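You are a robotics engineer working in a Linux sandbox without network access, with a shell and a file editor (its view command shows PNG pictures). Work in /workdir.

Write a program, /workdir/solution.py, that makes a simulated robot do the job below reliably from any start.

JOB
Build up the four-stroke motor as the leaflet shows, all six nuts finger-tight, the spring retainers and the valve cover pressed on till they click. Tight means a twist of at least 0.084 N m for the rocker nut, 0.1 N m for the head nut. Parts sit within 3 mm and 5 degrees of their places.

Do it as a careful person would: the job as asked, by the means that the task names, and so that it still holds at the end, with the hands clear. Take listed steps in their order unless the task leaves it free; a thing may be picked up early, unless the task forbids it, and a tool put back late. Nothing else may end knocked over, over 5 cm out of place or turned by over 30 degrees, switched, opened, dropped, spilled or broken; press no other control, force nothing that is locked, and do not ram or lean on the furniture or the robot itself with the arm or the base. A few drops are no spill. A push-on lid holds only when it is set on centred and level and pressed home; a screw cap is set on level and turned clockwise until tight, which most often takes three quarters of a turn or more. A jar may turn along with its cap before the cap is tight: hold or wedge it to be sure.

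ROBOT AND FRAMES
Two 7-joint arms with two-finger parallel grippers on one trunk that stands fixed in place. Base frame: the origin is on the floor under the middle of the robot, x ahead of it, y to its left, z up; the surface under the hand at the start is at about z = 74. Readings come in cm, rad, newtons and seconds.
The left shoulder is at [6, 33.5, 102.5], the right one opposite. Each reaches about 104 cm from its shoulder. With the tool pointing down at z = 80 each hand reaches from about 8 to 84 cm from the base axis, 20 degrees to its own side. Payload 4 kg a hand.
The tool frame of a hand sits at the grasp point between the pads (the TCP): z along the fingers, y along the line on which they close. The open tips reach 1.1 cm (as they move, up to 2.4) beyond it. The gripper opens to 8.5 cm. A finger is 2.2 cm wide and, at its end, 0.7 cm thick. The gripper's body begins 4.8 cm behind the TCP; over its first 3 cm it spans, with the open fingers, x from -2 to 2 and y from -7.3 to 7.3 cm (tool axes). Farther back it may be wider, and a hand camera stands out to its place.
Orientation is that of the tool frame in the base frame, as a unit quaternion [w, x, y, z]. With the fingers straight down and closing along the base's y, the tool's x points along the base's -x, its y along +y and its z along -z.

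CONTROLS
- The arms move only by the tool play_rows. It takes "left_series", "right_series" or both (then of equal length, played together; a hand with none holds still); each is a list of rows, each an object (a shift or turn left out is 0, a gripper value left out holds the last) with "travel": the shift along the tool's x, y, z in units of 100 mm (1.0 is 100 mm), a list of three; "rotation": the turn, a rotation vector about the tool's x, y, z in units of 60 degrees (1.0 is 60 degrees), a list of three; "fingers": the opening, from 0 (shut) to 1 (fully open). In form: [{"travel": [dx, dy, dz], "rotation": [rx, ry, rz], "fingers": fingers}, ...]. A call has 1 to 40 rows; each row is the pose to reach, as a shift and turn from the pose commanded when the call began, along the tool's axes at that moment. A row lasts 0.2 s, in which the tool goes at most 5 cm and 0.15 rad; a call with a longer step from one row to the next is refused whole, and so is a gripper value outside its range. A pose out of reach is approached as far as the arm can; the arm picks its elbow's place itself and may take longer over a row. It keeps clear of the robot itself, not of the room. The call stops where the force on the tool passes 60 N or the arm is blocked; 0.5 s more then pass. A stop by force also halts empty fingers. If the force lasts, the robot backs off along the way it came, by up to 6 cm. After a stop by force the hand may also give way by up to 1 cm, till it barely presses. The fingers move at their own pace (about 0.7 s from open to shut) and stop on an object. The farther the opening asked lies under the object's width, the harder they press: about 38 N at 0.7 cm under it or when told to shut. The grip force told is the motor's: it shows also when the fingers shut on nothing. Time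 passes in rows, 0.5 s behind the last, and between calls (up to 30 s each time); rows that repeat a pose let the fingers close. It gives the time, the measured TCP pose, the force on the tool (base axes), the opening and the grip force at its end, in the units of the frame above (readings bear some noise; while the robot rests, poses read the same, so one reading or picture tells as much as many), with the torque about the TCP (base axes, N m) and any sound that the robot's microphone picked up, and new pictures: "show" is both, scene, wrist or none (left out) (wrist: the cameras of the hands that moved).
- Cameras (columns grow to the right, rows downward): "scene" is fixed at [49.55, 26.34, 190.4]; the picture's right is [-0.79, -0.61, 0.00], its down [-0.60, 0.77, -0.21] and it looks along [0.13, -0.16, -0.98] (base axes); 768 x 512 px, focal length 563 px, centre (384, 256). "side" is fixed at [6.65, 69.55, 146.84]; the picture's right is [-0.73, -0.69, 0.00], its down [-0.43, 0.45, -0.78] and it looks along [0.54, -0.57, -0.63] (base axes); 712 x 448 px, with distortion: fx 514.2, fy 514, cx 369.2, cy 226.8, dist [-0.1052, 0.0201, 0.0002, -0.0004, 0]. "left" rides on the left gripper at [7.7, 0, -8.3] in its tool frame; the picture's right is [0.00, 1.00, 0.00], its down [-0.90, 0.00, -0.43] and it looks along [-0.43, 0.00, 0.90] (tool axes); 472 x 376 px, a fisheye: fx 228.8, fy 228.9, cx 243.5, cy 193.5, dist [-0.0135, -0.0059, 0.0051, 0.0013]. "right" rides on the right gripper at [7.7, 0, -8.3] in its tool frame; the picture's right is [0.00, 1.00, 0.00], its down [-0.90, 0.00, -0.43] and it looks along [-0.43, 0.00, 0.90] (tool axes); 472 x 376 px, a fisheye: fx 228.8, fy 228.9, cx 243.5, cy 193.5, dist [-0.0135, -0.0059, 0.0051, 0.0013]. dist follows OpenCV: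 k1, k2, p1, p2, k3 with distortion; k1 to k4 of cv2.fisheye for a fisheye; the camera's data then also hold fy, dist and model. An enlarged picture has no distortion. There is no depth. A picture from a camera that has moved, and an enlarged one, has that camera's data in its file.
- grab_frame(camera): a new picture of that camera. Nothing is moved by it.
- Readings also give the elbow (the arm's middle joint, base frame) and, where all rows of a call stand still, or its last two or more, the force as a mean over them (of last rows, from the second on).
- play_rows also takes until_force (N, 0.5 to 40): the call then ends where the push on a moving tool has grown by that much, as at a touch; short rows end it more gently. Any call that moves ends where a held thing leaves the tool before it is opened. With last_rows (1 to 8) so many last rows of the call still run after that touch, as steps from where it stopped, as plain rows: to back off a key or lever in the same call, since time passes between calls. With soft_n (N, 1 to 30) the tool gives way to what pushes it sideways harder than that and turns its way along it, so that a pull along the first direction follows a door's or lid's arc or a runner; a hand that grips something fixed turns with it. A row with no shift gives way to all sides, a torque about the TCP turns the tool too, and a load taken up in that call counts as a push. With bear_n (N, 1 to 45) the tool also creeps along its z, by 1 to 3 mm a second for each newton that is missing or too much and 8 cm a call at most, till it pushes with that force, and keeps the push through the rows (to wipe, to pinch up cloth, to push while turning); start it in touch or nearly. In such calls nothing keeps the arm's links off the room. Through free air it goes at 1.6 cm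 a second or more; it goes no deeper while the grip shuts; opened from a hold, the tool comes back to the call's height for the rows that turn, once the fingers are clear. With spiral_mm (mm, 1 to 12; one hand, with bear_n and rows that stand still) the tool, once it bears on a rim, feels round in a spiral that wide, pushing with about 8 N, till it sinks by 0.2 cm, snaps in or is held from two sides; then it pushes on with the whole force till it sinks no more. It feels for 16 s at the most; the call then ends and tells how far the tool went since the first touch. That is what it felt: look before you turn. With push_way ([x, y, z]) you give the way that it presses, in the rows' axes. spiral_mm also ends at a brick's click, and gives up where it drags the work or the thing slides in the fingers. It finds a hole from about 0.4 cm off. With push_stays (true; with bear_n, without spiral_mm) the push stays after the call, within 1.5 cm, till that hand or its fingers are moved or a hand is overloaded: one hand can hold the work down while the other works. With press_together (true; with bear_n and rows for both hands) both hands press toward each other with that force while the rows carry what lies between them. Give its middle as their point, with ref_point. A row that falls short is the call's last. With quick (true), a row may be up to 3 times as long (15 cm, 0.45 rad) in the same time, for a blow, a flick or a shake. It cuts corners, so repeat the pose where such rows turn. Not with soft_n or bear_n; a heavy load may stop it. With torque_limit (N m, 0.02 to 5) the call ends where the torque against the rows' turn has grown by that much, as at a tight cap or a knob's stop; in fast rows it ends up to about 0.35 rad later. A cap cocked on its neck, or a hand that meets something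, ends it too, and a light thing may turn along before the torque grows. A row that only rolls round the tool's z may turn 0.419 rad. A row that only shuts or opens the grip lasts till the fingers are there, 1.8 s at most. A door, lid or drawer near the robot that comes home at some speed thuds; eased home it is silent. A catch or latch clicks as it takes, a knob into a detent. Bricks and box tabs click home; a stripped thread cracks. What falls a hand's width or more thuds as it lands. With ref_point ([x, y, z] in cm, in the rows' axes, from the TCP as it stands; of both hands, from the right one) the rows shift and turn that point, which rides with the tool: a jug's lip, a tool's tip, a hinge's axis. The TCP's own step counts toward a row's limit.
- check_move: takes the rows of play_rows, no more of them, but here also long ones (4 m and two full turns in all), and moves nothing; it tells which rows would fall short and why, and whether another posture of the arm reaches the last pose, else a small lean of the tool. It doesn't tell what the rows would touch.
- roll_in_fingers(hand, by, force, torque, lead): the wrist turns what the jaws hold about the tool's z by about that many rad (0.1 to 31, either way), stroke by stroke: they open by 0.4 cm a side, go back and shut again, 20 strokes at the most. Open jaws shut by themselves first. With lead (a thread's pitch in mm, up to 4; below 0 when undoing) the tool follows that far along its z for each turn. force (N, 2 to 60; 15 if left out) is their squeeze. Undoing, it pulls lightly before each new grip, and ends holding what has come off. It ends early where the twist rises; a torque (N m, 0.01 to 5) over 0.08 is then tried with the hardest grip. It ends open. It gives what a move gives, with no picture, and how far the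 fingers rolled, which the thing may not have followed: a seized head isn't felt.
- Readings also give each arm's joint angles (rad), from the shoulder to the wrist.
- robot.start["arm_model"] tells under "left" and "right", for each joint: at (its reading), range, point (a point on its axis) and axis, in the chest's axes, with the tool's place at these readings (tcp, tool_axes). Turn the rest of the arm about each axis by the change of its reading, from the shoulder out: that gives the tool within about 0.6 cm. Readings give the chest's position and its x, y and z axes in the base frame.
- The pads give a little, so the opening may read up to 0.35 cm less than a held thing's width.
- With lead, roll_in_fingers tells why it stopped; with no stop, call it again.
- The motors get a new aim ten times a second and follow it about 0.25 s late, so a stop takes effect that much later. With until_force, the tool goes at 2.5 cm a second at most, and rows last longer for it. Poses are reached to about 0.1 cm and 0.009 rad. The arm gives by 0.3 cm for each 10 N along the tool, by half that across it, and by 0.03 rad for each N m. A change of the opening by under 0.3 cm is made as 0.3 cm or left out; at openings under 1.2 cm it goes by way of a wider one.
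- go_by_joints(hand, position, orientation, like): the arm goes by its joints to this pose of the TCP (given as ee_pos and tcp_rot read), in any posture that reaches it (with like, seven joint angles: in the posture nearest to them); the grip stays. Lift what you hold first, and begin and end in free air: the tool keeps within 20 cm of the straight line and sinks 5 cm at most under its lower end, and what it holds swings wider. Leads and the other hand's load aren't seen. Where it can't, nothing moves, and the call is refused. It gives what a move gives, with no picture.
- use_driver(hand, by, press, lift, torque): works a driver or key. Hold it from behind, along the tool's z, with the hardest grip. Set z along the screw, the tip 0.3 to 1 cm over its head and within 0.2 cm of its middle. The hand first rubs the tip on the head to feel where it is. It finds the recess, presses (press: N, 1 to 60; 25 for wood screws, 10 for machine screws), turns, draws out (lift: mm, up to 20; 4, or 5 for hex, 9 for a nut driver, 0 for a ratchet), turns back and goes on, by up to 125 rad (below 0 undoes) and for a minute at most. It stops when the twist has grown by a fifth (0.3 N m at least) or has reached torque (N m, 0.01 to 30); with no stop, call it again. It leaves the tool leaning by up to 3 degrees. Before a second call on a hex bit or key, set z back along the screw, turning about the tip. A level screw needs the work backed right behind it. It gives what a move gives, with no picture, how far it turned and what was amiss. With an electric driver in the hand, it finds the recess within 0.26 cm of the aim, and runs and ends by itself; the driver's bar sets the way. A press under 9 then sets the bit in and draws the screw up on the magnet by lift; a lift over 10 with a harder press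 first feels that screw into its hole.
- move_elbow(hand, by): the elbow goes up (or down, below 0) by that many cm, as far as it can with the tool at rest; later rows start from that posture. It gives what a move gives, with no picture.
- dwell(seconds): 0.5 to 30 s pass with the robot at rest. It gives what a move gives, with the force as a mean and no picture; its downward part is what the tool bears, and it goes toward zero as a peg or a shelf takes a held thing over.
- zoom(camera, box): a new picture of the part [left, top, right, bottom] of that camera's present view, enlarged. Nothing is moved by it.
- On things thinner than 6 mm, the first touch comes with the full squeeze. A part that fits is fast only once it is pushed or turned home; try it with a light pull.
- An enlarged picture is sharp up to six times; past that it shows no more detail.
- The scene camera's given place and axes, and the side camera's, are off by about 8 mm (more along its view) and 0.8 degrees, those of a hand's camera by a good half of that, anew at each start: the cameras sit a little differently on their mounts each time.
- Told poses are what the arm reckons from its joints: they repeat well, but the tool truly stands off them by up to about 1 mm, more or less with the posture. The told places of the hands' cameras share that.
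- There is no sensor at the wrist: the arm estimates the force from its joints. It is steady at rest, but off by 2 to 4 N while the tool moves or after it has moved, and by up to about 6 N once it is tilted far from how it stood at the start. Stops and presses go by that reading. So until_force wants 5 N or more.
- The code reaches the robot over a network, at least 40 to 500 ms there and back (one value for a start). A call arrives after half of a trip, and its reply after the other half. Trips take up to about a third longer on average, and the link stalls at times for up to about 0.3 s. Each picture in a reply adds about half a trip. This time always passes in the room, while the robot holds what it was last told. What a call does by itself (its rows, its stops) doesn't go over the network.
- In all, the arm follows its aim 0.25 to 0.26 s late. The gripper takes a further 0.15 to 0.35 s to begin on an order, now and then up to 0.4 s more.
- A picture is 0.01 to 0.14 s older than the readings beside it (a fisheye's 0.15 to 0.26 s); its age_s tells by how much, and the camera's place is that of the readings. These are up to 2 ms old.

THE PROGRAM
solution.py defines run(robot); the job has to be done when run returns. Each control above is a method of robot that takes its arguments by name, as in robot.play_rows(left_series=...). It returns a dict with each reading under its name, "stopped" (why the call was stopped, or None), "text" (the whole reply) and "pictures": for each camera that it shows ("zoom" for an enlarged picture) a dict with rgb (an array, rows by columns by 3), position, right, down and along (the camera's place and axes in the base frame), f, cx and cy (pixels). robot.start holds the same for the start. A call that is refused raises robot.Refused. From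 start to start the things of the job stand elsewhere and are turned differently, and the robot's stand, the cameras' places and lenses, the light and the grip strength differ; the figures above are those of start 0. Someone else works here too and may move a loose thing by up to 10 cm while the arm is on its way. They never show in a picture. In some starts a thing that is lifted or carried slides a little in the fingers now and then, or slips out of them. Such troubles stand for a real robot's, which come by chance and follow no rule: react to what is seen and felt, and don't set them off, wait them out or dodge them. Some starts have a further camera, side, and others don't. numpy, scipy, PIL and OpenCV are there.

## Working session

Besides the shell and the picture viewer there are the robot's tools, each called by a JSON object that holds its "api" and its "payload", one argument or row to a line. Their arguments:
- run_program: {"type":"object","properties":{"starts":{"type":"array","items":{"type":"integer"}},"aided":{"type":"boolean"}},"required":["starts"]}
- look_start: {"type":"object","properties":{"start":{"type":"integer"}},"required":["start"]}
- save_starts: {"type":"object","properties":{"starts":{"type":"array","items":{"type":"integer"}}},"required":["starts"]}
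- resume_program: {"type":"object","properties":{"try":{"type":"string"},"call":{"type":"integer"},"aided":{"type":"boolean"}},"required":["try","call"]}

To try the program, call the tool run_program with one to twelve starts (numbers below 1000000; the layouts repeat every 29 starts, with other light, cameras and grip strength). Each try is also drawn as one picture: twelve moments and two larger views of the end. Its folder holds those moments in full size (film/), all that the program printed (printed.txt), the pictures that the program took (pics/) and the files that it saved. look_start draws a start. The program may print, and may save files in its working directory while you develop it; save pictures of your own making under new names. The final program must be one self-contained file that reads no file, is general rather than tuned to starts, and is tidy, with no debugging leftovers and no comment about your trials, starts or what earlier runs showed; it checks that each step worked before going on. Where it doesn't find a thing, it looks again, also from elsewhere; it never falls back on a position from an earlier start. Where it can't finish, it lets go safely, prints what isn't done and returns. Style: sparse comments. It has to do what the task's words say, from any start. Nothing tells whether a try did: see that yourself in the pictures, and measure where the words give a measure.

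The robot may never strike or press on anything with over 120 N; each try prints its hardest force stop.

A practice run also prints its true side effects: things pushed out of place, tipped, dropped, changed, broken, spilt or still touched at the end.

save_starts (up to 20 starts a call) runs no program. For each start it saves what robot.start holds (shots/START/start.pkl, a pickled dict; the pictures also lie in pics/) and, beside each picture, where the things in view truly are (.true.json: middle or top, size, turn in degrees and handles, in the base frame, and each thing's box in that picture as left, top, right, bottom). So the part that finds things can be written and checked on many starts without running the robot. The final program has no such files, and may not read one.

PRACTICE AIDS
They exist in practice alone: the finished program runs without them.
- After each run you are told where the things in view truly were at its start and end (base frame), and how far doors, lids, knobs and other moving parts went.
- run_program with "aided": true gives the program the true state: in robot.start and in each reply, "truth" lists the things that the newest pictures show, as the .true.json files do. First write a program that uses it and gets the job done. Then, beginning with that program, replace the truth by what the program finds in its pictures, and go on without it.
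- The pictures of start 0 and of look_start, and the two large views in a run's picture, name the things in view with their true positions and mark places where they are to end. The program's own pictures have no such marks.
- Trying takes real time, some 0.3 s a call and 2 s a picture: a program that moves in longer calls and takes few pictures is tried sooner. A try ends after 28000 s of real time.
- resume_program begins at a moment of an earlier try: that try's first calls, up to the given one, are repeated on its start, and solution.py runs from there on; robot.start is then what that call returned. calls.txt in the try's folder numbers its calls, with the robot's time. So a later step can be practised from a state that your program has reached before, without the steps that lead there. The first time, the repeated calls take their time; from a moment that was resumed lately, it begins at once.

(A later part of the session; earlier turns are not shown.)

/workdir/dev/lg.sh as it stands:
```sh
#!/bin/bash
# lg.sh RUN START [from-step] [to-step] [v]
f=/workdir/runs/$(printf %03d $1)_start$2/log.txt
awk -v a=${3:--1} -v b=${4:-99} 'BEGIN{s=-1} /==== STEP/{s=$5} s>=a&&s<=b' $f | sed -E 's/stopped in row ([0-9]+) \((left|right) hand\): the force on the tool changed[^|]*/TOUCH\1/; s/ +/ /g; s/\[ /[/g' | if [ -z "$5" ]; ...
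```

```bash
cd /workdir && ls runs/032_start36 | head -50; ls runs/032_start36/film; W=200 dev/lg.sh 32 36 13 17 | grep -v dwell | head -70
```

```text
calls.txt
film
film.png
log.txt
meta.pkl
pics
printed.txt
solution.py
state0.pkl
state1.pkl
state10.pkl
state11.pkl
state12.pkl
state13.pkl
state14.pkl
state15.pkl
state16.pkl
state17.pkl
state2.pkl
state3.pkl
state4.pkl
state5.pkl
state6.pkl
state7.pkl
state8.pkl
state9.pkl
survey132.pkl
00_0s.png
01_48s.png
02_98s.png
03_183s.png
04_288s.png
05_451s.png
06_745s.png
07_948s.png
08_1182s.png
09_1457s.png
10_1796s.png
11_2172s.png
[616 1516s] ==== STEP 13 rocker (-1.9, 0.0) real 2043
[616 1516s] TAKE rocker [39.56 -17.74 74.6 ] q0.83 left final cost 1.0 risk 0.0 grip 0 slant 0 0 forced 0 roll 1.3 -0.4
[621 1531s] locate rocker q 0.86 d(base) [0.15 0.14 -0. ] d(tool) [-0.21 -0.03 -0. ] r(tool) [-0. 0. 1.2] at [39.71 -17.6 74. ] TRUE rocker arm [-0.01 0.1 -0. ] y140.0 t0 [74.0, 75.2]
[628 1546s] sight head q 0.71 d(base) [0.04 -0.06 0. ] d(tool) [0.04 0.06 0. ] r(tool) [-0. -0. 0.4] at [61.96 6.83 83.4 ] TRUE cylinder head [-0.06 0.06 -0.05] y-90.0 t0 [83.4, 90.9]
[629 1546s] gauge rocker q 0.79 d(base) [-0.02 -0.01 -0. ] d(tool) [-0.02 0.01 0. ] r(tool) [-0.2 -0.1 -0. ] at [61.96 8.73 91.95] TRUE rocker arm [-0.06 0.06 0.05] y-90.0 t0 [91.9, 93.2]
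[634 1556s] bottom rocker q 0.69 d(base) [-0.02 0.01 -0.02] d(tool) [-0.02 -0.01 0.02] r(tool) [0.1 -0.1 -0.1] at [61.98 8.74 89.74] TRUE rocker arm [0.03 0.06 0.06] y-90.0 t0 [89.8, 91.0]
[634 1556s] seat err [0.02 -0. -0.06]
[638 1561s] check rocker q 0.8 d(base) [0.02 -0.01 -0.12] d(tool) [0.02 0.01 0.12] r(tool) [0.1 -0.1 0.1] at [61.98 8.73 89.68] TRUE rocker arm [0.02 0.07 0.12] y-90.0 t0 [89.8, 91.0]
[638 1561s] ==== STEP 14 rocker (1.9, 0.0) real 2104
[638 1561s] TAKE rocker [64.91 -12.92 74.6 ] q0.79 right final cost 3.9 risk 0.0 grip 0 slant 2 2 forced 0 roll 1.3 0.6
[643 1574s] locate rocker q 0.8 d(base) [0.09 0.26 0. ] d(tool) [-0.16 -0.23 -0.01] r(tool) [-0. -0. 0.2] at [65. -12.66 74. ] TRUE rocker arm [0.1 -0.04 0. ] y36.0 t0 [74.0, 75.2]
[650 1587s] sight head q 0.74 d(base) [-0.08 -0.01 -0. ] d(tool) [-0.08 0.01 -0. ] r(tool) [0. -0. -0.3] at [61.88 6.82 83.4 ] TRUE cylinder head [0.02 0.08 -0.05] y-90.0 t0 [83.4, 90.9]
[651 1587s] gauge rocker q 0.79 d(base) [0.03 0. -0.02] d(tool) [0.02 -0. 0.02] r(tool) [-0.3 -0.5 -0.1] at [61.91 4.95 91.94] TRUE rocker arm [0.08 0.05 0.06] y90.0 t0 [92.0, 93.2]
[656 1597s] bottom rocker q 0.68 d(base) [-0.03 -0.01 -0.01] d(tool) [-0.03 0.01 0. ] r(tool) [-0.1 -0.1 -0.1] at [61.9 4.93 89.76] TRUE rocker arm [0.1 0.06 0.04] y90.0 t1 [89.7, 91.0]
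[656 1597s] seat err [0.02 0.01 -0.05]
[660 1603s] check rocker q 0.79 d(base) [0.03 -0.02 -0.04] d(tool) [0.03 0.02 0.04] r(tool) [0.1 -0.1 -0. ] at [61.91 4.91 89.77] TRUE rocker arm [0.09 0.1 0.03] y90.0 t0 [89.8, 91.0]
[660 1603s] ==== STEP 15 rocker nut (-1.9, 0.0) real 2159
[660 1603s] TAKE rocker nut [46.1 -9.19 74.65] q0.62 right SHIFT cost 0.8 risk 0.0 grip 1 slant 0 0 forced 0 roll 0.0 -0.8
[663 1609s] locate rocker nut q 0.68 d(base) [-0.01 0.2 -0. ] d(tool) [0.08 -0.18 0. ] r(tool) [-0. 0. 0.4] at [45.26 -9.45 74.65] TRUE head nut [12.11 10.8 12.45] y94.0 t0 [86.3, 87.9]
[670 1622s] gauge rocker nut q 0.8 d(base) [-0.03 0.01 -0.03] d(tool) [0.01 -0.03 0.02] r(tool) [-0.1 0.6 -0.1] at [45.96 -1. 76.65] TRUE head nut [12.21 1.85 10.44] y94.0 t0 [86.3, 87.9]
[675 1631s] TAKE rocker nut [46. 0. 74.65] q0.68 left UP cost 16.1 risk 1.0 grip 1 slant 45 45 forced 0 roll -0.4 -2.5
[680 1645s] locate rocker nut q 0.73 d(base) [0.07 0.12 0. ] d(tool) [0.08 0.06 -0.08] r(tool) [0.3 0. 0.3] at [46.04 -0.83 74.65] TRUE head nut [12.13 1.68 12.45] y94.0 t0 [86.3, 87.9]
[687 1658s] gauge rocker nut q 0.9 d(base) [0.02 0.01 -0.32] d(tool) [-0.21 0.01 0.24] r(tool) [0. -0.1 0. ] at [46.01 -0.02 75.73] TRUE head nut [12.19 1.82 10.42] y94.0 t0 [86.3, 87.9]
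[692 1668s] TAKE rocker nut [46. -0. 74.94] q0.73 left final cost 0.8 risk 0.0 grip 0 slant 0 0 forced 0 roll -0.2 -2.0
[695 1674s] locate rocker nut q 0.79 d(base) [0.1 -0.05 0. ] d(tool) [0.11 -0.01 -0. ] r(tool) [-0. 0. -0.1] at [46.1 -0.05 74. ] TRUE head nut [12.1 1.85 12.15] y94.0 t0 [86.3, 87.9]
[702 1689s] sight head q 0.7 d(base) [0.09 0.12 -0. ] d(tool) [0.12 0.09 -0. ] r(tool) [0. 0. 0.1] at [61.97 6.94 83.4 ] TRUE cylinder head [-0.07 -0.04 -0.05] y-90.0 t0 [83.4, 90.9]
[703 1689s] gauge rocker nut q 0.71 d(base) [-0.01 -0.07 0.07] d(tool) [-0.07 -0.01 -0.07] r(tool) [-0. -0.1 -0.1] at [61.93 8.64 92.1 ] TRUE rocker arm [0.07 0.15 -2.65] y-90.0 t0 [89.8, 91.0]
[707 1696s] bottom rocker nut q 0.67 d(base) [0.01 0.02 -0.02] d(tool) [0.02 0.01 0.02] r(tool) [0.1 0.7 0. ] at [61.96 8.85 90.73] TRUE rocker arm [0.04 -0.05 -1.27] y-90.0 t0 [89.8, 91.0]
[707 1696s] seat err [-0. 0. 0.03]
[710 1708s] STARTED 0.0716197243913529
[744 1844s] TIGHT True
[745 1844s] check rocker nut q 0.79 d(base) [0. -0.03 -0.08] d(tool) [0.03 0.02 0.08] r(tool) [-0. -0. -27.] at [61.96 8.81 89.97] TRUE rocker arm [0.04 -0.11 -0.62] y-90.0 t0 [89.7, 91.0]
[745 1844s] ==== STEP 16 rocker nut (1.9, 0.0) real 2669
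[745 1844s] TAKE rocker nut [70.31 14.27 74.65] q0.61 left SHIFT cost 6.5 risk 3.8 grip 2 slant 6 0 forced 6 roll 0.1 1.4
[749 1853s] locate rocker nut q 0.84 d(base) [-0.18 0.11 0. ] d(tool) [-0.2 -0.05 -0.01] r(tool) [-0. 0.1 -0.9] at [70.41 15.29 74.65] TRUE rocker nut [-0.05 0.02 -0.05] y74.0 t90 [74.0, 75.3]
[756 1871s] gauge rocker nut q 0.87 d(base) [-0. -0.03 -0.06] d(tool) [0.03 -0.01 0.06] r(tool) [0.1 0.3 -0.4] at [46.81 -0.5 76.57] TRUE rocker nut [-0. 0.11 -0.07] y150.0 t92 [75.8, 77.2]
[761 1880s] TAKE rocker nut [46. -0. 74.65] q0.84 right UP cost 14.9 risk 0.0 grip 1 slant 50 40 forced 0 roll 2.6 -0.6
[766 1895s] locate rocker nut q 0.7 d(base) [0.04 0.03 0. ] d(tool) [0.02 -0.05 0.02] r(tool) [0.1 -0. -0.1] at [46.85 -0.47 74.65] TRUE rocker nut [0.06 -0.03 -0.05] y-32.0 t90 [74.0, 75.3]
[773 1911s] gauge rocker nut q 0.77 d(base) [-0.04 0.04 -0.11] d(tool) [0.11 0.03 0.05] r(tool) [-0.1 2.1 0.1] at [45.84 0.03 75.9 ] TRUE rocker nut [-0.08 -0.02 0.05] y163.0 t1 [75.9, 77.8]
[778 1920s] TAKE rocker nut [46. 0. 74.94] q0.70 left final cost 0.9 risk 0.0 grip 0 slant 2 2 forced 0 roll 0.1 -2.4
[783 1936s] locate rocker nut q 0.83 d(base) [-0.05 -0.02 -0. ] d(tool) [-0.02 0.05 0. ] r(tool) [0. 0. 1.5] at [45.95 -0.02 74. ] TRUE rocker nut [-0.05 0.02 -0.04] y163.0 t0 [74.0, 75.9]
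[790 1952s] sight head q 0.72 d(base) [0.01 -0.07 -0. ] d(tool) [-0.07 -0.01 0. ] r(tool) [0. -0. 0.] at [61.98 6.87 83.4 ] TRUE cylinder head [0.02 0.03 -0.05] y-90.0 t0 [83.4, 90.9]
[791 1952s] gauge rocker nut q 0.75 d(base) [-0. -0.05 0.06] d(tool) [-0.05 -0.02 -0.06] r(tool) [0.1 0.2 -0.1] at [61.96 4.98 92.12] TRUE rocker nut [-0.06 0.02 -0.07] y-40.0 t0 [92.1, 94.0]
[795 1959s] bottom rocker nut q 0.75 d(base) [-0.03 -0.02 -0.05] d(tool) [-0. -0.04 0.05] r(tool) [0.2 -1.4 -0.1] at [61.93 4.99 90.68] TRUE rocker nut [0.07 -0.01 -0.02] y-40.0 t0 [90.6, 92.5]
[795 1959s] seat err [-0.05 0.02 -0.02]
[799 1974s] STARTED 0.07758803475729897
[833 2108s] TIGHT True
[834 2108s] check rocker nut q 0.84 d(base) [0.03 -0.01 0. ] d(tool) [0.03 -0.01 -0. ] r(tool) [-0.1 -0. -26.9] at [62. 4.96 90.05] TRUE rocker nut [-0.01 0.04 0. ] y-74.0 t0 [90.0, 91.9]
[834 2108s] ==== STEP 17 cover (0, 0) real 3199
[837 2114s] sight head q 0.87 d(base) [0.05 -0.03 -0. ] d(tool) [0.05 0.03 0. ] r(tool) [-0. -0. 0.1] at [62.04 6.84 83.4 ] TRUE cylinder head [-0.03 0.06 -0.05] y-90.0 t0 [83.4, 90.9]
[837 2114s] TAKE cover [62.26 50.78 77.65] q0.87 left final cost 1.1 risk 0.0 grip 0 slant 2 2 forced 0 roll -1.5 -0.5
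[840 2121s] locate cover q 0.78 d(base) [-0.15 0.11 -0. ] d(tool) [0.13 -0.13 0.01] r(tool) [-0. -0. -0.] at [62.11 50.89 74. ] TRUE head nut [-3.91 -38.69 9.45] y-144.0 t0 [86.3, 87.9]
[847 2136s] gauge cover q 0.79 d(base) [0. -0.01 -0.09] d(tool) [-0. 0.01 0.09] r(tool) [-0.1 0.1 -0.1] at [61.88 6.86 93.04] TRUE rocker nut [0.14 -1.87 -5.69] y-74.0 t0 [90.0, 91.9]
[853 2149s] bottom cover q 0.8 d(base) [0.01 -0.01 0.01] d(tool) [0.01 0.01 -0.01] r(tool) [0. -0.1 -0. ] at [62.04 6.81 86.75] TRUE rocker arm [-0.03 1.89 -0.1 ] y-90.0 t0 [89.7, 91.0]
[853 2149s] seat err [0. -0.03 0.05]
[862 2165s] PRESSED True
[863 2165s] check cover q 0.8 d(base) [0. 0.04 -0.12] d(tool) [-0. -0.04 0.12] r(tool) [-0.1 0.2 -0.1] at [62.04 6.88 86.28] TRUE guide plate [1.18 -0.09 -1.33] y-91.0 t0 [87.8, 89.5]
[865 2172s] END real 3287 cpu 89 mem 287 {'OPENBLAS_NUM_THREADS': '1', 'OMP_NUM_THREADS': '1'}
```

```bash
cd /workdir && cat dev/mv.py; for s in 29 32 34 36 38 41 42 46 48 51 54 57; do echo "== $s: $(cat runs/032_start$s/printed.txt | tr '\n' ';' | cut -c1-330)"; done
```

```text
"""mv.py RUN START 'tags or call numbers' [cols] [size] [raw]"""
from ov import *
from PIL import Image
KN={k.name:k for k in LARGE+SMALL+(ROD,BALL,LEAFLET,GASKET_STAND)}
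def rd(run,s): return f'/workdir/runs/{run:03d}_start{s}'
def metas(run,s):
    M=pickle.load(open(rd(run,s)+'/meta.pkl','rb')); Z=sorted(glob.glob(rd(run,s)+'/pics/*_zoom.png'),key=lambda f:int(f.split('/')[-1].split('_')[0]))
    calls=[int(l.split()[0]) for l in open(rd(run,s)+'/calls.txt') if l.rstrip().endswith('zoom')][-len(Z):]; F=dict(zip(calls,Z))
    for m in M: m['file']=F.get(m['n'])
    return M
def mview(m): return View(np.array(Image.open(m['file']).convert('RGB')),Pose(*m['cam']),m['f'],m['c'],Pose(*m['tool']),m['w'])
def mscreens(m,v): return [(KN[a].shape,Pose(p,R)) for a,p,R in m['others'] if norm(p-m['after'][0])<25]+[v.hand]
def overlay(m,pose=None,raw=False,k=1):
    v=mview(m); return draw(v,[] if raw else [(KN[m['kind']].shape,pose or Pose(*m['after']),mscreens(m,v))],k=k)
def pick(run,s,what):
    M=metas(run,s); return [m for w in what.split(',') for m in M if str(m['n'])==w or w==m['tag'] or w==m['tag']+':'+m['kind'] or w==m['kind']]
if __name__=='__main__':
    a=sys.argv; M=[dict(m,s=s) for s in a[2].split(',') for m in pick(int(a[1]),s,a[3])]
    mont([overlay(m,raw=len(a)>6) for m in M],'v/a.png',int(a[4]) if len(a)>4 else 3,[f"{m['s']}:{m['n']} {m['tag']} {m['kind']} {m['q']}" for m in M],int(a[5]) if len(a)>5 else 520)
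def surveys(run,s,k=0):
    f=sorted(glob.glob(rd(run,s)+'/survey*.pkl'),key=lambda f:int(f.split('survey')[-1][:-4]))[k]
    return [unpack(dict(d,rgb=cv2.imdecode(d['rgb'],1))) for d in pickle.load(open(f,'rb'))]
def crops(V,xy,half=9,n=4,mask=None,items=()):
    c=np.array([*xy,76.]); o=[]
    for v in sorted(V,key=lambda v:np.abs(v.pixel(c)/v.rgb.shape[0]-.5).max())[:n]:
        im=draw(v,items,k=1,gamma=1) if not mask else np.uint8(v.rgb*(.35+.65*v.mask(mask)[...,None]))
        u=v.pixel(c).astype(int); h=int(half*v.scale(c)); o.append(np.pad(im,((2*h,2*h),(2*h,2*h),(0,0)))[u[1]+h:u[1]+3*h,u[0]+h:u[0]+3*h])
    return o
== 29: FAILED 5 Trouble('the head nut is not fast');FAILED 16 Trouble('the rocker nut is not fast');
== 32: TROUBLE 950 the right arm did not get through;TROUBLE 1174 the left arm did not get through;FAILED 16 Trouble('the left arm did not get through');TROUBLE 1177 the left arm did not get through;FAILED 17 Trouble('the left arm did not get through');EXC Trouble('the left arm did not get through');
== 34: TROUBLE 402 the right arm did not get through;FAILED 3 Trouble('the right arm did not get through');TROUBLE 430 the right arm did not get through;FAILED 4 Trouble('the right arm did not get through');TROUBLE 457 the right arm did not get through;FAILED 5 Trouble('the right arm did not get through');TROUBLE 484 the right arm did 
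== 36: 
== 38: FAILED 5 Trouble('the head nut is not fast');TROUBLE 812 the right arm did not get through;FAILED 16 Trouble('the right arm did not get through');
== 41: TROUBLE 628 the rocker slipped out;TROUBLE 800 the rocker nut slipped out;
== 42: FAILED 5 Trouble('the head nut is not fast');FAILED 16 Trouble('the rocker nut is not fast');
== 46: FAILED 5 Trouble('the head nut is not fast');TROUBLE 769 the right arm did not get through;FAILED 15 Trouble('the right arm did not get through');
== 48: FAILED 5 Trouble('the head nut is not fast');TROUBLE 778 the left arm did not get through;FAILED 15 Trouble('the left arm did not get through');TROUBLE 804 the left arm did not get through;FAILED 16 Trouble('the left arm did not get through');TROUBLE 827 the left arm did not get through;FAILED 17 Trouble('the left arm did not ge
== 51: TROUBLE 145 the gasket slipped out;TROUBLE 650 there is no way to take the push rod;TROUBLE 766 there is no way to take the push rod;TROUBLE 882 there is no way to take the push rod;TROUBLE 998 there is no way to take the push rod;TROUBLE 1114 there is no way to take the push rod;FAILED 7 Trouble('there is no way to take the pus
== 54: TROUBLE 444 the head nut slipped out;TROUBLE 476 there is no way to take the head nut;TROUBLE 593 there is no way to take the head nut;TROUBLE 709 there is no way to take the head nut;TROUBLE 826 there is no way to take the head nut;FAILED 5 Trouble('there is no way to take the head nut');TROUBLE 860 the push rod slipped out;TRO
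== 57: TROUBLE 875 there is no way to take the rocker nut;FAILED 16 Trouble('the right arm did not get through');
```

```bash
cd /workdir && for s in 29 32 34 36 38 41 42 46 48 51 54 57; do echo "$s: $(awk '/STEP 15/{f=1} f' runs/032_start$s/log.txt | grep -o 'TRUE rocker arm.*' | sed -E 's/.*\] (y[^ ]+ t[0-9]+).*/\1/' | uniq | tr '\n' ',')"; done; grep -h "RAKE\|STOCK" runs/032_start5[14]/log.txt | cut -c1-420 | head -20
```

```text
29: y91.0 t0,y90.0 t0,y88.0 t0,
32: y90.0 t0,
34: 
36: y-90.0 t0,
38: y89.0 t0,
41: y89.0 t0,
42: y90.0 t0,y87.0 t0,
46: y-91.0 t0,
48: 
51: y-90.0 t0,
54: y90.0 t0,y86.0 t0,y90.0 t0,
57: y-90.0 t0,y-93.0 t0,y-89.0 t0,y-93.0 t0,
[132 146s] STOCK ball(83,-29)1.00 leaflet(87,13)1.00 leaflet(87,-71)1.00 block(62,-3)0.82 head(40,21)0.67 gasket(70,20)0.91 cover(55,24)0.81 guide plate(45,1)0.78 peg stand(69,-50)0.81 rod holder(72,-27)0.71 spring(71,-43)0.89 spring(63,9)0.87 rocker(54,-38)0.85 retainer(65,-31)0.81 rocker(60,-24)0.81 retainer(46,-40)0.80 head nut(44,-29)0.63 head nut(38,-15)0.60 rocker nut(43,-4)0.59 head nut(52,-46)0.58 head nut(69
[174 237s] STOCK ball(83,-29)1.00 leaflet(87,13)1.00 leaflet(87,-71)1.00 block(62,-3)0.82 head(40,21)0.67 cover(55,24)0.81 guide plate(45,1)0.78 peg stand(69,-50)0.81 rod holder(72,-27)0.71 spring(71,-43)0.89 spring(63,9)0.87 rocker(54,-38)0.85 retainer(65,-31)0.81 rocker(60,-24)0.81 retainer(46,-40)0.80 head nut(44,-29)0.63 head nut(38,-15)0.60 rocker nut(43,-4)0.59 head nut(52,-46)0.58 head nut(69,0)0.42 rocker nut
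[571 1315s] STOCK ball(83,-29)1.00 leaflet(87,13)1.00 leaflet(87,-71)1.00 block(62,-3)0.82 cover(55,24)0.81 peg stand(69,-50)0.81 rod holder(72,-27)0.71 spring(71,-43)0.89 spring(63,9)0.87 rocker(54,-38)0.85 retainer(65,-31)0.81 rocker(60,-24)0.81 retainer(46,-40)0.80 rocker nut(43,-4)0.59 rocker nut(69,8)0.41 push rod(72,-30)0.71 push rod(72,-25)0.71 guide plate(42,7)0.75 MISSING []
[620 1392s] STOCK ball(83,-29)1.00 leaflet(87,13)1.00 leaflet(87,-71)1.00 block(62,-3)0.82 cover(55,24)0.81 peg stand(69,-50)0.81 spring(71,-43)0.89 spring(63,9)0.87 rocker(54,-38)0.85 retainer(65,-31)0.81 rocker(60,-24)0.81 retainer(46,-40)0.80 rocker nut(43,-4)0.59 rocker nut(69,8)0.41 rod holder(72,-27)0.75 push rod(77,-36)0.55 push rod(91,-21)0.43 MISSING []
[620 1392s] RAKE push rod [ 76.53 -35.51  74.29]
[620 1392s] RAKED False
[635 1430s] RAKE push rod [ 76.53 -35.51  74.29]
[635 1430s] RAKED False
[650 1461s] RAKE push rod [ 76.53 -35.51  74.29]
[650 1461s] RAKED False
[766 1591s] STOCK ball(83,-29)1.00 leaflet(87,13)1.00 leaflet(87,-71)1.00 block(62,-3)0.82 cover(55,24)0.81 peg stand(69,-50)0.81 spring(63,9)0.87 rocker(54,-38)0.85 rocker(60,-24)0.81 retainer(46,-40)0.80 rocker nut(43,-4)0.59 rod holder(72,-27)0.75 push rod(77,-36)0.55 spring(46,6)0.87 retainer(36,4)0.79 rocker nut(69,8)0.52 push rod(91,-21)0.45 MISSING []
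[766 1591s] RAKE push rod [ 76.53 -35.51  74.29]
[766 1591s] RAKED False
[882 1730s] STOCK ball(83,-29)1.00 leaflet(87,13)1.00 leaflet(87,-71)1.00 block(62,-3)0.82 cover(55,24)0.81 peg stand(69,-50)0.81 spring(63,9)0.87 rocker(54,-38)0.85 rocker(60,-24)0.81 retainer(46,-40)0.80 rocker nut(43,-4)0.59 rod holder(72,-27)0.75 push rod(77,-36)0.55 spring(46,6)0.87 retainer(36,4)0.79 rocker nut(69,8)0.52 push rod(91,-21)0.44 MISSING []
[882 1730s] RAKE push rod [ 76.53 -35.51  74.29]
[882 1730s] RAKED False
[998 1868s] STOCK ball(83,-29)1.00 leaflet(87,13)1.00 leaflet(87,-71)1.00 block(62,-3)0.82 cover(55,24)0.81 peg stand(69,-50)0.81 spring(63,9)0.87 rocker(54,-38)0.85 rocker(60,-24)0.81 retainer(46,-40)0.80 rocker nut(43,-4)0.59 rod holder(72,-27)0.75 push rod(77,-36)0.55 spring(46,6)0.87 retainer(36,4)0.79 rocker nut(69,8)0.52 push rod(80,-21)0.46 MISSING []
[998 1868s] RAKE push rod [ 76.53 -35.51  74.29]
[998 1868s] RAKED False
[1114 2008s] STOCK ball(83,-29)1.00 leaflet(87,13)1.00 leaflet(87,-71)1.00 block(62,-3)0.82 cover(55,24)0.81 peg stand(69,-50)0.81 spring(63,9)0.87 rocker(54,-38)0.85 rocker(60,-24)0.81 retainer(46,-40)0.80 rocker nut(43,-4)0.59 rod holder(72,-27)0.75 push rod(77,-36)0.55 spring(46,6)0.87 retainer(36,4)0.79 rocker nut(69,8)0.52 push rod(80,-21)0.44 MISSING []
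```

```bash
cd /workdir && for s in 54 57 42 29; do echo "== $s"; awk '/STEP 13/{f=1} f' runs/032_start$s/log.txt | grep 'TRUE rocker arm\|STEP\|TIGHT' | sed -E 's/ +/ /g; s/ d\(base\).* at / at /' | grep -v locate | cut -c1-170; done
```

```text
== 54
[1534 2022s] ==== STEP 13 rocker (-1.9, 0.0) real 3020
[1545 2037s] gauge rocker q 0.79 at [62.2 13.92 91.86] TRUE rocker arm [-0. -0.02 -0.06] y90.0 t1 [91.7, 93.0]
[1550 2046s] bottom rocker q 0.76 at [62. 13.91 89.83] TRUE rocker arm [ 0. -0.01 -0.03] y90.0 t1 [89.8, 91.0]
[1554 2050s] check rocker q 0.81 at [62.02 13.88 89.73] TRUE rocker arm [0.08 0.02 0.07] y90.0 t0 [89.8, 91.0]
[1554 2050s] ==== STEP 14 rocker (1.9, 0.0) real 3059
[1567 2073s] gauge rocker q 0.78 at [62.02 10.18 92.12] TRUE rocker arm [ 0.08 -0.09 -0.02] y90.0 t0 [92.1, 93.3]
[1572 2081s] bottom rocker q 0.74 at [61.9 10.19 89.72] TRUE rocker arm [ 0.09 -0.09 0.08] y90.0 t0 [89.8, 91.0]
[1576 2086s] check rocker q 0.8 at [61.92 10.15 89.79] TRUE rocker arm [ 0.08 -0.05 0.01] y90.0 t0 [89.8, 91.0]
[1576 2086s] ==== STEP 15 rocker nut (-1.9, 0.0) real 3108
[1604 2140s] gauge rocker nut q 0.7 at [61.97 13.9 91.93] TRUE rocker arm [ 0.13 -0.02 -2.47] y90.0 t0 [89.8, 91.0]
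[1609 2146s] bottom rocker nut q 0.71 at [62.04 13.86 90.62] TRUE rocker arm [ 0.06 0.04 -1.17] y90.0 t0 [89.8, 91.0]
[1660 2630s] TIGHT False
[1661 2630s] check rocker nut q 0.78 at [62.08 13.84 90.07] TRUE rocker arm [ 0.02 -0.04 -0.71] y86.0 t0 [89.7, 91.0]
[1661 2630s] STEP FAILED Traceback (most recent call last):
[1661 2630s] ==== STEP 16 rocker nut (1.9, 0.0) real 4301
[1756 2870s] TIGHT True
[1757 2870s] ==== STEP 17 cover (0, 0) real 4705
[1776 2903s] bottom cover q 0.81 at [62.1 11.88 86.75] TRUE rocker arm [-0.09 -1.78 -0. ] y90.0 t0 [89.7, 91.0]
== 57
[745 1604s] ==== STEP 13 rocker (-1.9, 0.0) real 2353
[758 1631s] gauge rocker q 0.81 at [67.03 3.96 92. ] TRUE rocker arm [ 0.06 -0.07 -0. ] y-91.0 t0 [92.0, 93.2]
[763 1638s] bottom rocker q 0.76 at [67. 3.99 89.71] TRUE rocker arm [0. 0.01 0.09] y-90.0 t1 [89.7, 91.0]
[767 1642s] check rocker q 0.82 at [67.01 3.96 89.72] TRUE rocker arm [-0.01 0.04 0.08] y-90.0 t0 [89.8, 91.0]
[767 1642s] ==== STEP 14 rocker (1.9, 0.0) real 2409
[780 1663s] gauge rocker q 0.81 at [66.93 0.14 92.17] TRUE rocker arm [ 0.06 -0.04 0.03] y-91.0 t0 [92.2, 93.4]
[785 1671s] bottom rocker q 0.73 at [67.04 0.22 89.74] TRUE rocker arm [ 0.06 -0.02 0.06] y-90.0 t1 [89.7, 91.0]
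[789 1675s] check rocker q 0.82 at [67.03 0.22 89.79] TRUE rocker arm [ 0.07 -0.02 0.01] y-90.0 t0 [89.7, 91.0]
[789 1675s] ==== STEP 15 rocker nut (-1.9, 0.0) real 2461
[818 1734s] gauge rocker nut q 0.71 at [66.92 3.9 92.21] TRUE rocker arm [ 0.08 0.08 -2.75] y-90.0 t0 [89.8, 91.0]
[824 1757s] bottom rocker nut q 0.67 at [67.14 3.81 90.4 ] TRUE rocker arm [-0.14 0.14 -0.95] y-90.0 t0 [89.8, 91.0]
[874 1929s] TIGHT True
[875 1929s] check rocker nut q 0.82 at [67.09 3.91 90.2 ] TRUE rocker arm [-0.09 -0.01 -0.85] y-93.0 t0 [89.7, 91.0]
[875 1929s] ==== STEP 16 rocker nut (1.9, 0.0) real 3088
[1004 2028s] STEP FAILED Traceback (most recent call last):
[1004 2028s] ==== STEP 17 cover (0, 0) real 3248
[1019 2056s] gauge cover q 0.83 at [66.98 2. 93.1 ] TRUE rocker arm [ 0.11 -1.82 -6.35] y-89.0 t0 [89.7, 91.0]
[1026 2068s] bottom cover q 0.82 at [66.99 2.03 86.81] TRUE rocker arm [ 0.08 -1.83 -0.06] y-89.0 t0 [89.7, 91.0]
[1036 2082s] check cover q 0.84 at [67.04 2.11 86.31] TRUE rocker arm [-0.05 1.79 0.34] y-93.0 t0 [89.7, 91.0]
== 42
[669 1681s] ==== STEP 13 rocker (-1.9, 0.0) real 2662
[680 1700s] gauge rocker q 0.79 at [62.07 8.84 91.93] TRUE rocker arm [0.11 0.05 0.07] y90.0 t0 [91.9, 93.2]
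[685 1708s] bottom rocker q 0.74 at [61.82 8.79 89.75] TRUE rocker arm [0.08 0. 0.05] y90.0 t1 [89.7, 91.0]
[689 1712s] check rocker q 0.79 at [61.81 8.78 89.81] TRUE rocker arm [ 0.09 0.02 -0.01] y90.0 t0 [89.7, 91.0]
[689 1712s] ==== STEP 14 rocker (1.9, 0.0) real 2712
[700 1731s] gauge rocker q 0.84 at [61.82 5.01 92. ] TRUE rocker arm [ 0.06 -0.01 0. ] y90.0 t1 [92.0, 93.2]
[705 1739s] bottom rocker q 0.8 at [61.86 5.02 89.69] TRUE rocker arm [ 0.02 -0.02 0.11] y90.0 t0 [89.7, 91.0]
[709 1743s] check rocker q 0.86 at [61.81 5.01 89.73] TRUE rocker arm [ 0.08 -0.01 0.07] y90.0 t0 [89.8, 91.0]
[709 1743s] ==== STEP 15 rocker nut (-1.9, 0.0) real 2763
[799 1966s] TIGHT True
[800 1966s] ==== STEP 16 rocker nut (1.9, 0.0) real 3289
[845 2052s] gauge rocker nut q 0.73 at [61.93 4.75 92.06] TRUE rocker arm [-0.02 0.24 -2.61] y90.0 t0 [89.8, 91.0]
[849 2058s] bottom rocker nut q 0.74 at [62. 4.92 90.71] TRUE rocker arm [-0.1 0.08 -1.26] y90.0 t0 [89.8, 91.0]
[912 2562s] TIGHT False
[913 2562s] check rocker nut q 0.77 at [62.03 4.93 90.2 ] TRUE rocker arm [-0.13 0.07 -0.85] y87.0 t0 [89.7, 90.9]
[913 2562s] STEP FAILED Traceback (most recent call last):
[913 2562s] ==== STEP 17 cover (0, 0) real 4645
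[932 2597s] bottom cover q 0.82 at [61.88 6.86 86.79] TRUE rocker arm [ 0. -1.87 -0.14] y87.0 t0 [89.7, 90.9]
[942 2612s] check cover q 0.81 at [61.88 6.87 86.35] TRUE rocker arm [-0.01 -1.88 0.3 ] y87.0 t0 [89.7, 90.9]
== 29
[724 1834s] ==== STEP 13 rocker (-1.9, 0.0) real 2835
[737 1861s] gauge rocker q 0.79 at [62.04 8.83 91.9 ] TRUE rocker arm [-0.04 -0.03 0. ] y90.0 t1 [91.8, 93.1]
[742 1869s] bottom rocker q 0.72 at [61.99 8.9 89.8 ] TRUE rocker arm [ 0.01 -0.1 0. ] y90.0 t1 [89.8, 91.0]
[746 1873s] check rocker q 0.83 at [61.98 8.91 89.75] TRUE rocker arm [ 0.02 -0.11 0.05] y91.0 t0 [89.8, 91.0]
[746 1873s] ==== STEP 14 rocker (1.9, 0.0) real 2895
[759 1898s] gauge rocker q 0.86 at [62.17 5.08 92.22] TRUE rocker arm [ 0.02 -0.07 -0.02] y90.0 t1 [92.2, 93.4]
[764 1906s] bottom rocker q 0.8 at [61.92 5.13 89.78] TRUE rocker arm [ 0.08 -0.02 0.02] y90.0 t1 [89.7, 91.0]
[768 1910s] check rocker q 0.86 at [61.93 5.17 89.79] TRUE rocker arm [-0.03 -0.08 0.01] y90.0 t0 [89.8, 91.0]
[768 1910s] ==== STEP 15 rocker nut (-1.9, 0.0) real 2948
[797 1963s] gauge rocker nut q 0.59 at [62.07 8.78 92. ] TRUE rocker arm [-0.08 0.03 -2.54] y91.0 t0 [89.8, 91.0]
[803 1976s] bottom rocker nut q 0.72 at [61.98 8.85 90.67] TRUE rocker arm [ 0.01 0.04 -1.21] y90.0 t0 [89.8, 91.0]
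[869 2149s] TIGHT True
[870 2149s] check rocker nut q 0.78 at [62.06 8.96 90.18] TRUE rocker arm [-0.06 -0.06 -0.83] y88.0 t0 [89.7, 91.0]
[870 2149s] ==== STEP 16 rocker nut (1.9, 0.0) real 3496
[954 2693s] TIGHT False
[955 2693s] STEP FAILED Traceback (most recent call last):
[955 2693s] ==== STEP 17 cover (0, 0) real 4625
[976 2746s] bottom cover q 0.8 at [61.98 7.06 86.44] TRUE rocker arm [0. 1.81 0.21] y88.0 t0 [89.7, 91.0]
[986 2760s] check cover q 0.81 at [62.02 7.05 86.35] TRUE rocker arm [-0.02 1.84 0.3 ] y88.0 t0 [89.7, 91.0]
```

```bash
cd /workdir && W=190 dev/lg.sh 32 57 15 15 v | awk '/gauge rocker nut q 0.71/{f=1} f' | grep -v dwell | sed -E 's/ e \[[^]]*\]//; s/ q \[[^]]*\]//; s/ q7 [^ ]+//' | cut -c1-170 | awk 'NR<16 || NR>38'; echo;  W=190 dev/lg.sh 32 36 15 15 v | awk '/STARTED/{f=1} f' | grep -v dwell | sed -E 's/ e \[[^]]*\]//; s/ q \[[^]]*\]//' | cut -c1-150 | tail -14
```

```text
[818 1734s] gauge rocker nut q 0.71 d(base) [0.02 -0.04 0.06] d(tool) [-0.05 0.01 -0.06] r(tool) [0.2 -0.8 0.1] at [66.92 3.9 92.21] TRUE rocker arm [0.08 0.08 -2.75] y-9
[819 1736s] . l 5 [67.13 3.64 95.09] F [-0.4 -1.2 0.1] M0.02 w 1.27 20.5 
[820 1738s] . l 5 [67.16 3.61 94.8 ] F [-0.8 -1.4 0. ] M0.04 w 1.27 20.5 
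[821 1739s] . l 5 {'until_force': 6} [67.17 3.5 94.52] F [-0.7 -2.6 5.4] M0.02 w 1.27 20.5 
[822 1756s] . l 1 {'bear_n': 8, 'spiral_mm': 3} [67.21 3.42 94.15] F [1.3 -0.7 7.7] M0.01 w 1.33 20.1 the left tool went since the first touch: [0.02, -0.04, -0.
[823 1757s] . l 1 {'until_force': 6} [67.21 3.42 94.15] F [1.2 -0.6 7.9] M-0.01 w 1.33 20.5 
[824 1757s] bottom rocker nut q 0.67 d(base) [-0.08 0.16 -0.13] d(tool) [0.18 -0.02 0.12] r(tool) [0.2 3.1 -0.1] at [67.14 3.81 90.4 ] TRUE rocker arm [-0.14 0.14 -0.95] 
[824 1757s] seat err [0.09 -0.05 -0.3 ]
[825 1758s] . l 2 [67.21 3.42 94.15] F [1.1 -0.7 7.8] M0.02 w 1.33 20.4 
[826 1768s] . l 39 {'torque_limit': 0.2} [67.38 4. 93.87] F [-3.5 6.2 7.2] M-0.02 w 1.33 19.8 
[827 1770s] . l 5 {'until_force': 6} [67.38 4. 93.87] F [-2.6 5.7 0.9] M-0.02 w 1.33 19.9 
[827 1770s] STARTED 0.07758803475729897
[828 1771s] . l 1 g2.0 [67.38 4. 93.87] F [-1.5 -0.7 0.8] M0.00 w 2.05 0.0 
[829 1776s] . l 13 [67.03 3.94 93.6 ] F [-0.4 -0.9 0.3] M-0.06 w 2.05 0.1 
[830 1778s] . l 1 g1.1 [67.03 3.94 93.62] F [-1.1 -2.8 0.4] M-0.02 w 1.27 18.5 
[854 1848s] . l 1 g1.1 [67.02 3.98 93.9 ] F [1.2 -1.1 0.4] M-0.01 w 1.27 19.1 
[855 1850s] . l 14 {'torque_limit': 0.15} [67.03 3.96 93.89] F [-0.4 -0.4 1.7] M0.16 w 1.27 19.4 stopped in row 3 (left hand): the torque grew by the amount asked
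[856 1851s] . l 1 g2.0 [67.02 3.96 93.89] F [-0.1 -1.1 1.1] M0.12 w 2.05 0.0 
[857 1852s] . l 3 [67.03 3.96 93.89] F [-0.1 -1.1 1.2] M0.15 w 2.05 0.0 
[858 1853s] . l 1 g1.1 [67.02 3.96 93.89] F [0.1 -0.8 1.2] M0.16 w 1.27 18.2 
[859 1859s] . l 13 {'torque_limit': 0.15} [67.02 3.98 93.81] F [-1.2 -2.5 0.6] M0.15 w 1.27 18.5 
[860 1860s] . l 1 g2.0 [67.02 3.99 93.81] F [-0.7 -2.1 0.3] M0.14 w 2.05 0.1 
[861 1866s] . l 16 [67.04 3.99 93.86] F [-0.7 -1.1 0.2] M-0.04 w 2.05 0.0 
[862 1867s] . l 1 g1.1 [67.02 3.99 93.84] F [-0.2 -0.8 1. ] M0.03 w 1.27 18.6 
[863 1874s] . l 15 {'torque_limit': 0.15} [67.03 3.97 93.77] F [-0.6 -1.6 0.7] M-0.04 w 1.27 18.3 
[864 1876s] . l 1 g2.0 [67.02 3.97 93.77] F [-0.6 -1.8 0.3] M-0.03 w 2.05 0.0 
[865 1882s] . l 16 [67.01 3.99 93.86] F [-0.7 -1.1 -0.4] M0.05 w 2.05 0.0 
[866 1883s] . l 1 g1.1 [67.01 4.02 93.75] F [-1.4 -0.3 0.7] M0.00 w 1.27 17.9 
[867 1887s] . l 15 {'torque_limit': 0.15} [67.1 3.97 93.73] F [-0.8 -0.5 1.1] M0.02 w 1.27 17.8 stopped in row 7 (left hand): the torque grew by the amount asked;
[868 1889s] . l 1 g2.0 [67.1 3.97 93.73] F [-0.7 -0.5 1.1] M0.03 w 2.05 0.0 
[869 1890s] . l 3 [67. 3.99 93.74] F [-0.4 -0.7 0.8] M0.06 w 2.05 0.0 
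[870 1904s] . l 0 {'hand': 'left', 'by': 4.0, 'lead': 1.0, 'torque': 0.15} [67.02 4. 93.71] e F [0.3 -0.6 1.2] M0.13 w 2.01 0.0 fingers rolled: 1.292 | strokes: 3 | stopp
[871 1915s] . l 0 {'hand': 'left', 'by': 4.0, 'lead': 1.0, 'torque': 0.15} [67.02 3.99 93.71] e F [-0.2 -0.4 1. ] M0.03 w 2.01 0.1 fingers rolled: 0.035 | strokes: 2 | st
[872 1926s] . l 0 {'hand': 'left', 'by': 4.0, 'lead': 1.0, 'torque': 0.15} [67.02 3.97 93.72] e F [0.2 -0.9 0.9] M-0.01 w 2.11 0.0 fingers rolled: 0.017 | strokes: 2 | st
[873 1928s] . l 5 [66.95 4.03 96.67] F [0.2 -0.4 0.1] M0.04 w 2.11 0.0 
[874 1929s] TIGHT True
[875 1929s] check rocker nut q 0.82 d(base) [0.04 0.05 0.15] d(tool) [-0.05 -0.04 -0.15] r(tool) [-0. -0.3 -35.2] at [67.09 3.91 90.2 ] TRUE rocker arm [-0.09 -0.01 -0.85

[732 1794s] . l 16 [62. 8.82 93.8 ] F [-1.5 0.1 -0.4] M-0.03 w 2.03 0.1 q7 -2.2 
[733 1796s] . l 1 g1.1 [62.04 8.78 93.85] F [-0.1 0.3 -0.2] M-0.01 w 1.31 18.6 q7 -2.2 
[734 1802s] . l 15 {'torque_limit': 0.15} [62.04 8.84 93.72] F [-2.7 -1.1 -0.3] M-0.07 w 1.31 18.3 q7 2.2 
[735 1804s] . l 1 g2.0 [62.04 8.84 93.73] F [-1.7 -0.7 -0.3] M-0.05 w 2.03 0.1 q7 2.2 
[736 1809s] . l 16 [62.03 8.79 93.76] F [0. -0.7 0.3] M-0.04 w 2.03 0.1 q7 -2.2 
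[737 1811s] . l 1 g1.1 [62.02 8.8 93.77] F [0.4 -1.6 0.9] M-0.02 w 1.27 17.0 q7 -2.2 
[738 1815s] . l 15 {'torque_limit': 0.15} [61.99 8.81 93.67] F [-3.1 0.3 0.9] M0.03 w 1.31 17.3 q7 0.4 stopped in row 11 (left hand): the torque grew 
[739 1816s] . l 1 g2.0 [62. 8.82 93.67] F [-1.6 1. -0.5] M-0.08 w 1.96 0.1 q7 0.4 
[740 1818s] . l 3 [62.01 8.87 93.69] F [-1.9 0.7 1.3] M-0.11 w 1.96 0.1 q7 0.4 
[741 1830s] . l 0 {'hand': 'left', 'by': 4.0, 'lead': 1.0, 'torque': 0.15} [61.95 8.84 93.71] e F [-1.4 0.3 0.2] M-0.03 w 2.13 0.0 q7 0.5 fingers roll
[742 1841s] . l 0 {'hand': 'left', 'by': 4.0, 'lead': 1.0, 'torque': 0.15} [61.95 8.83 93.72] e F [-0.5 0.9 -0.2] M-0.11 w 1.99 0.0 q7 0.5 fingers rol
[743 1843s] . l 5 [61.95 8.83 96.73] F [1.1 -0.1 1.1] M-0.09 w 1.99 0.1 q7 0.5 
[744 1844s] TIGHT True
[745 1844s] check rocker nut q 0.79 d(base) [0. -0.03 -0.08] d(tool) [0.03 0.02 0.08] r(tool) [-0. -0. -27.] at [61.96 8.81 89.97] TRUE rocker arm [0.
```

```bash
cd /workdir && for s in 29 32 34 36 38 41 42 46 48 51 54 57; do awk -v s=$s '/==== STEP/{st=$5" "$6" "$7} /spiral_mm/{print s, st, $0}' runs/032_start$s/log.txt | sed -E 's/ +/ /g; s/ e \[[^]]*\]//; s/\{.*\}//; s/the (left|right) tool went since the first touch/went/' | cut -c1-260; done; grep -h "bottom" -A1 runs/032_start*/log.txt | grep "seat err" | sed -E 's/.*\[ *([^]]*)\]$/\1/' | awk '{d=sqrt($1*$1+$2*$2); n++; if(d>.15)a++; if(d>.2)b++; if(d>.3)c++} END{print n,a,b,c}'
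```

```text
29 15 rocker nut [801 1975s] . l 1  [62.08 9.03 94.13] F [ 0.4 -0.4 2.1] M0.00 w 1.27 17.8 q7 -1.8 went: [-0.04, -0.09, -0.29] | stopped in row 1 (left hand): it sank and bears again, or is held from two sides; RESYNC
29 17 cover (0, [974 2745s] . l 1  [61.98 7.14 95.24] F [-1.3 -1.7 5.9] M0.39 w 2.39 33.8 q7 -0.4 went: [0.14, 0.16, -0.39]
42 1 head (0, [220 310s] . l 1  [62.17 6.94 88.95] F [-1.2 1.5 0. ] M0.00 w 5.39 37.7 q7 -0.5 went: [0.09, 0.02, -0.06]
46 1 head (0, [208 274s] . l 1  [62.36 17.4 89.7 ] F [ 1.8 3.9 -1.5] M-0.59 w 2.79 30.3 q7 1.0 went: [0.07, 0.0, -0.11]
46 1 head (0, [219 297s] . l 1  [62.47 17.36 89.69] F [ 0.9 0.3 -2.4] M0.18 w 2.79 29.0 q7 1.0 went: [0.2, 0.0, -3.9] | stopped in row 1 (left hand): it sank and bears again, or is held from two sides; RESYNC
51 4 head nut [407 864s] . l 1  [58.17 2.12 90.25] F [0.8 0.1 0.4] M-0.02 w 1.32 21.4 q7 -1.7 went: [-0.04, 0.02, -0.04] | stopped in row 1 (left hand): it sank and bears again, or is held from two sides; RESYNC
57 15 rocker nut [822 1756s] . l 1  [67.21 3.42 94.15] F [ 1.3 -0.7 7.7] M0.01 w 1.33 20.1 q7 -2.3 went: [0.02, -0.04, -0.37]
192 16 13 10
```

```bash
cd /workdir && W=250 dev/lg.sh 32 57 15 15 v | grep -v dwell | awk '/TAKE.*final/{f=1} f' | head -16 | cut -c1-250; for s in 29 32 34 36 38 41 42 46 48 51 54 57; do awk -v s=$s '/==== STEP/{if(n>1)print s,st,"gauges",n; st=$5" "$6" "$7; n=0} /TAKE.*final/{n=0} /\] gauge/{n++}' runs/032_start$s/log.txt; done
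```

```text
[805 1706s] TAKE rocker nut [46. 0. 74.94] q0.75 left final cost 1.4 risk 0.0 grip 0 slant 2 2 forced 0 roll 0.1 -2.4
[806 1714s] . r 32 [39.97 -46.05 105.98] e [-0.03 -0.05 -0.02] F [-0.1 -0.4 0.4] M0.03 w 2.51 0.1 q7 0.1 
[808 1720s] . l 21 g2.4 [45.8 0.12 80.15] e [-0.07 -0.01 0.04] F [-1.1 -1. -1.5] M0.03 w 2.29 0.1 q7 -0.2 
[810 1721s] locate rocker nut q 0.82 d(base) [0.1 0.05 -0. ] d(tool) [0.03 -0.11 -0. ] r(tool) [-0. -0. -0.2] at [46.1 0.05 74. ] TRUE head nut [17.1 -3.25 12.16] y-133.0 t0 [86.3, 87.9]
[811 1722s] . l 4 [45.9 0.19 79.41] e [-0.07 0.01 0.05] F [-0.4 -1.5 0.5] M0.07 w 2.29 0.0 q7 -0.2 
[812 1724s] . l 6 {'until_force': 8} [45.91 0.17 77.69] e [-0.06 -0.01 0.08] F [-0.3 -1.3 1.7] M0.07 w 2.29 0.1 q7 -0.2 
[813 1726s] . l 1 g1.0 [45.9 0.18 77.68] e [-0.07 -0. 0.07] F [-0.1 -1.4 2.2] M-0.04 w 1.27 20.2 q7 -0.2 
[814 1727s] . l 4 [45.87 0.2 79.23] e [-0.1 0.02 0.12] F [0.1 -1. -1.7] M-0.08 w 1.27 20.7 q7 -0.2 
[815 1733s] . l 28 [66.98 3.75 95.82] e [-0.11 -0.03 0.04] F [-1.1 -1.5 0.8] M0.16 w 1.27 20.1 q7 -2.3 
[817 1734s] sight head q 0.7 d(base) [0.04 -0.13 0. ] d(tool) [-0.13 -0.01 0. ] r(tool) [0. 0. 0.2] at [67.04 1.96 83.4 ] TRUE cylinder head [-0.04 0.13 -0.05] y-90.0 t0 [83.4, 90.9]
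[818 1734s] gauge rocker nut q 0.71 d(base) [0.02 -0.04 0.06] d(tool) [-0.05 0.01 -0.06] r(tool) [0.2 -0.8 0.1] at [66.92 3.9 92.21] TRUE rocker arm [0.08 0.08 -2.75] y-90.0 t0 [89.8, 91.0]
[819 1736s] . l 5 [67.13 3.64 95.09] e [0.02 -0. 0.02] F [-0.4 -1.2 0.1] M0.02 w 1.27 20.5 q7 -2.3 
[820 1738s] . l 5 [67.16 3.61 94.8 ] e [0.07 -0.04 0.03] F [-0.8 -1.4 0. ] M0.04 w 1.27 20.5 q7 -2.3 
[821 1739s] . l 5 {'until_force': 6} [67.17 3.5 94.52] e [0.08 -0.15 0.35] F [-0.7 -2.6 5.4] M0.02 w 1.27 20.5 q7 -2.3 
[822 1756s] . l 1 {'bear_n': 8, 'spiral_mm': 3} [67.21 3.42 94.15] e [0.12 -0.23 -0.02] F [1.3 -0.7 7.7] M0.01 w 1.33 20.1 q7 -2.3 the left tool went since the first touch: [0.02, -0.04, -0.37]
[823 1757s] . l 1 {'until_force': 6} [67.21 3.42 94.15] e [0. 0. -0.02] F [1.2 -0.6 7.9] M-0.01 w 1.33 20.5 q7 -2.3 
46 1 head (0, gauges 2
51 7 push rod gauges 2
54 8 push rod gauges 2
```

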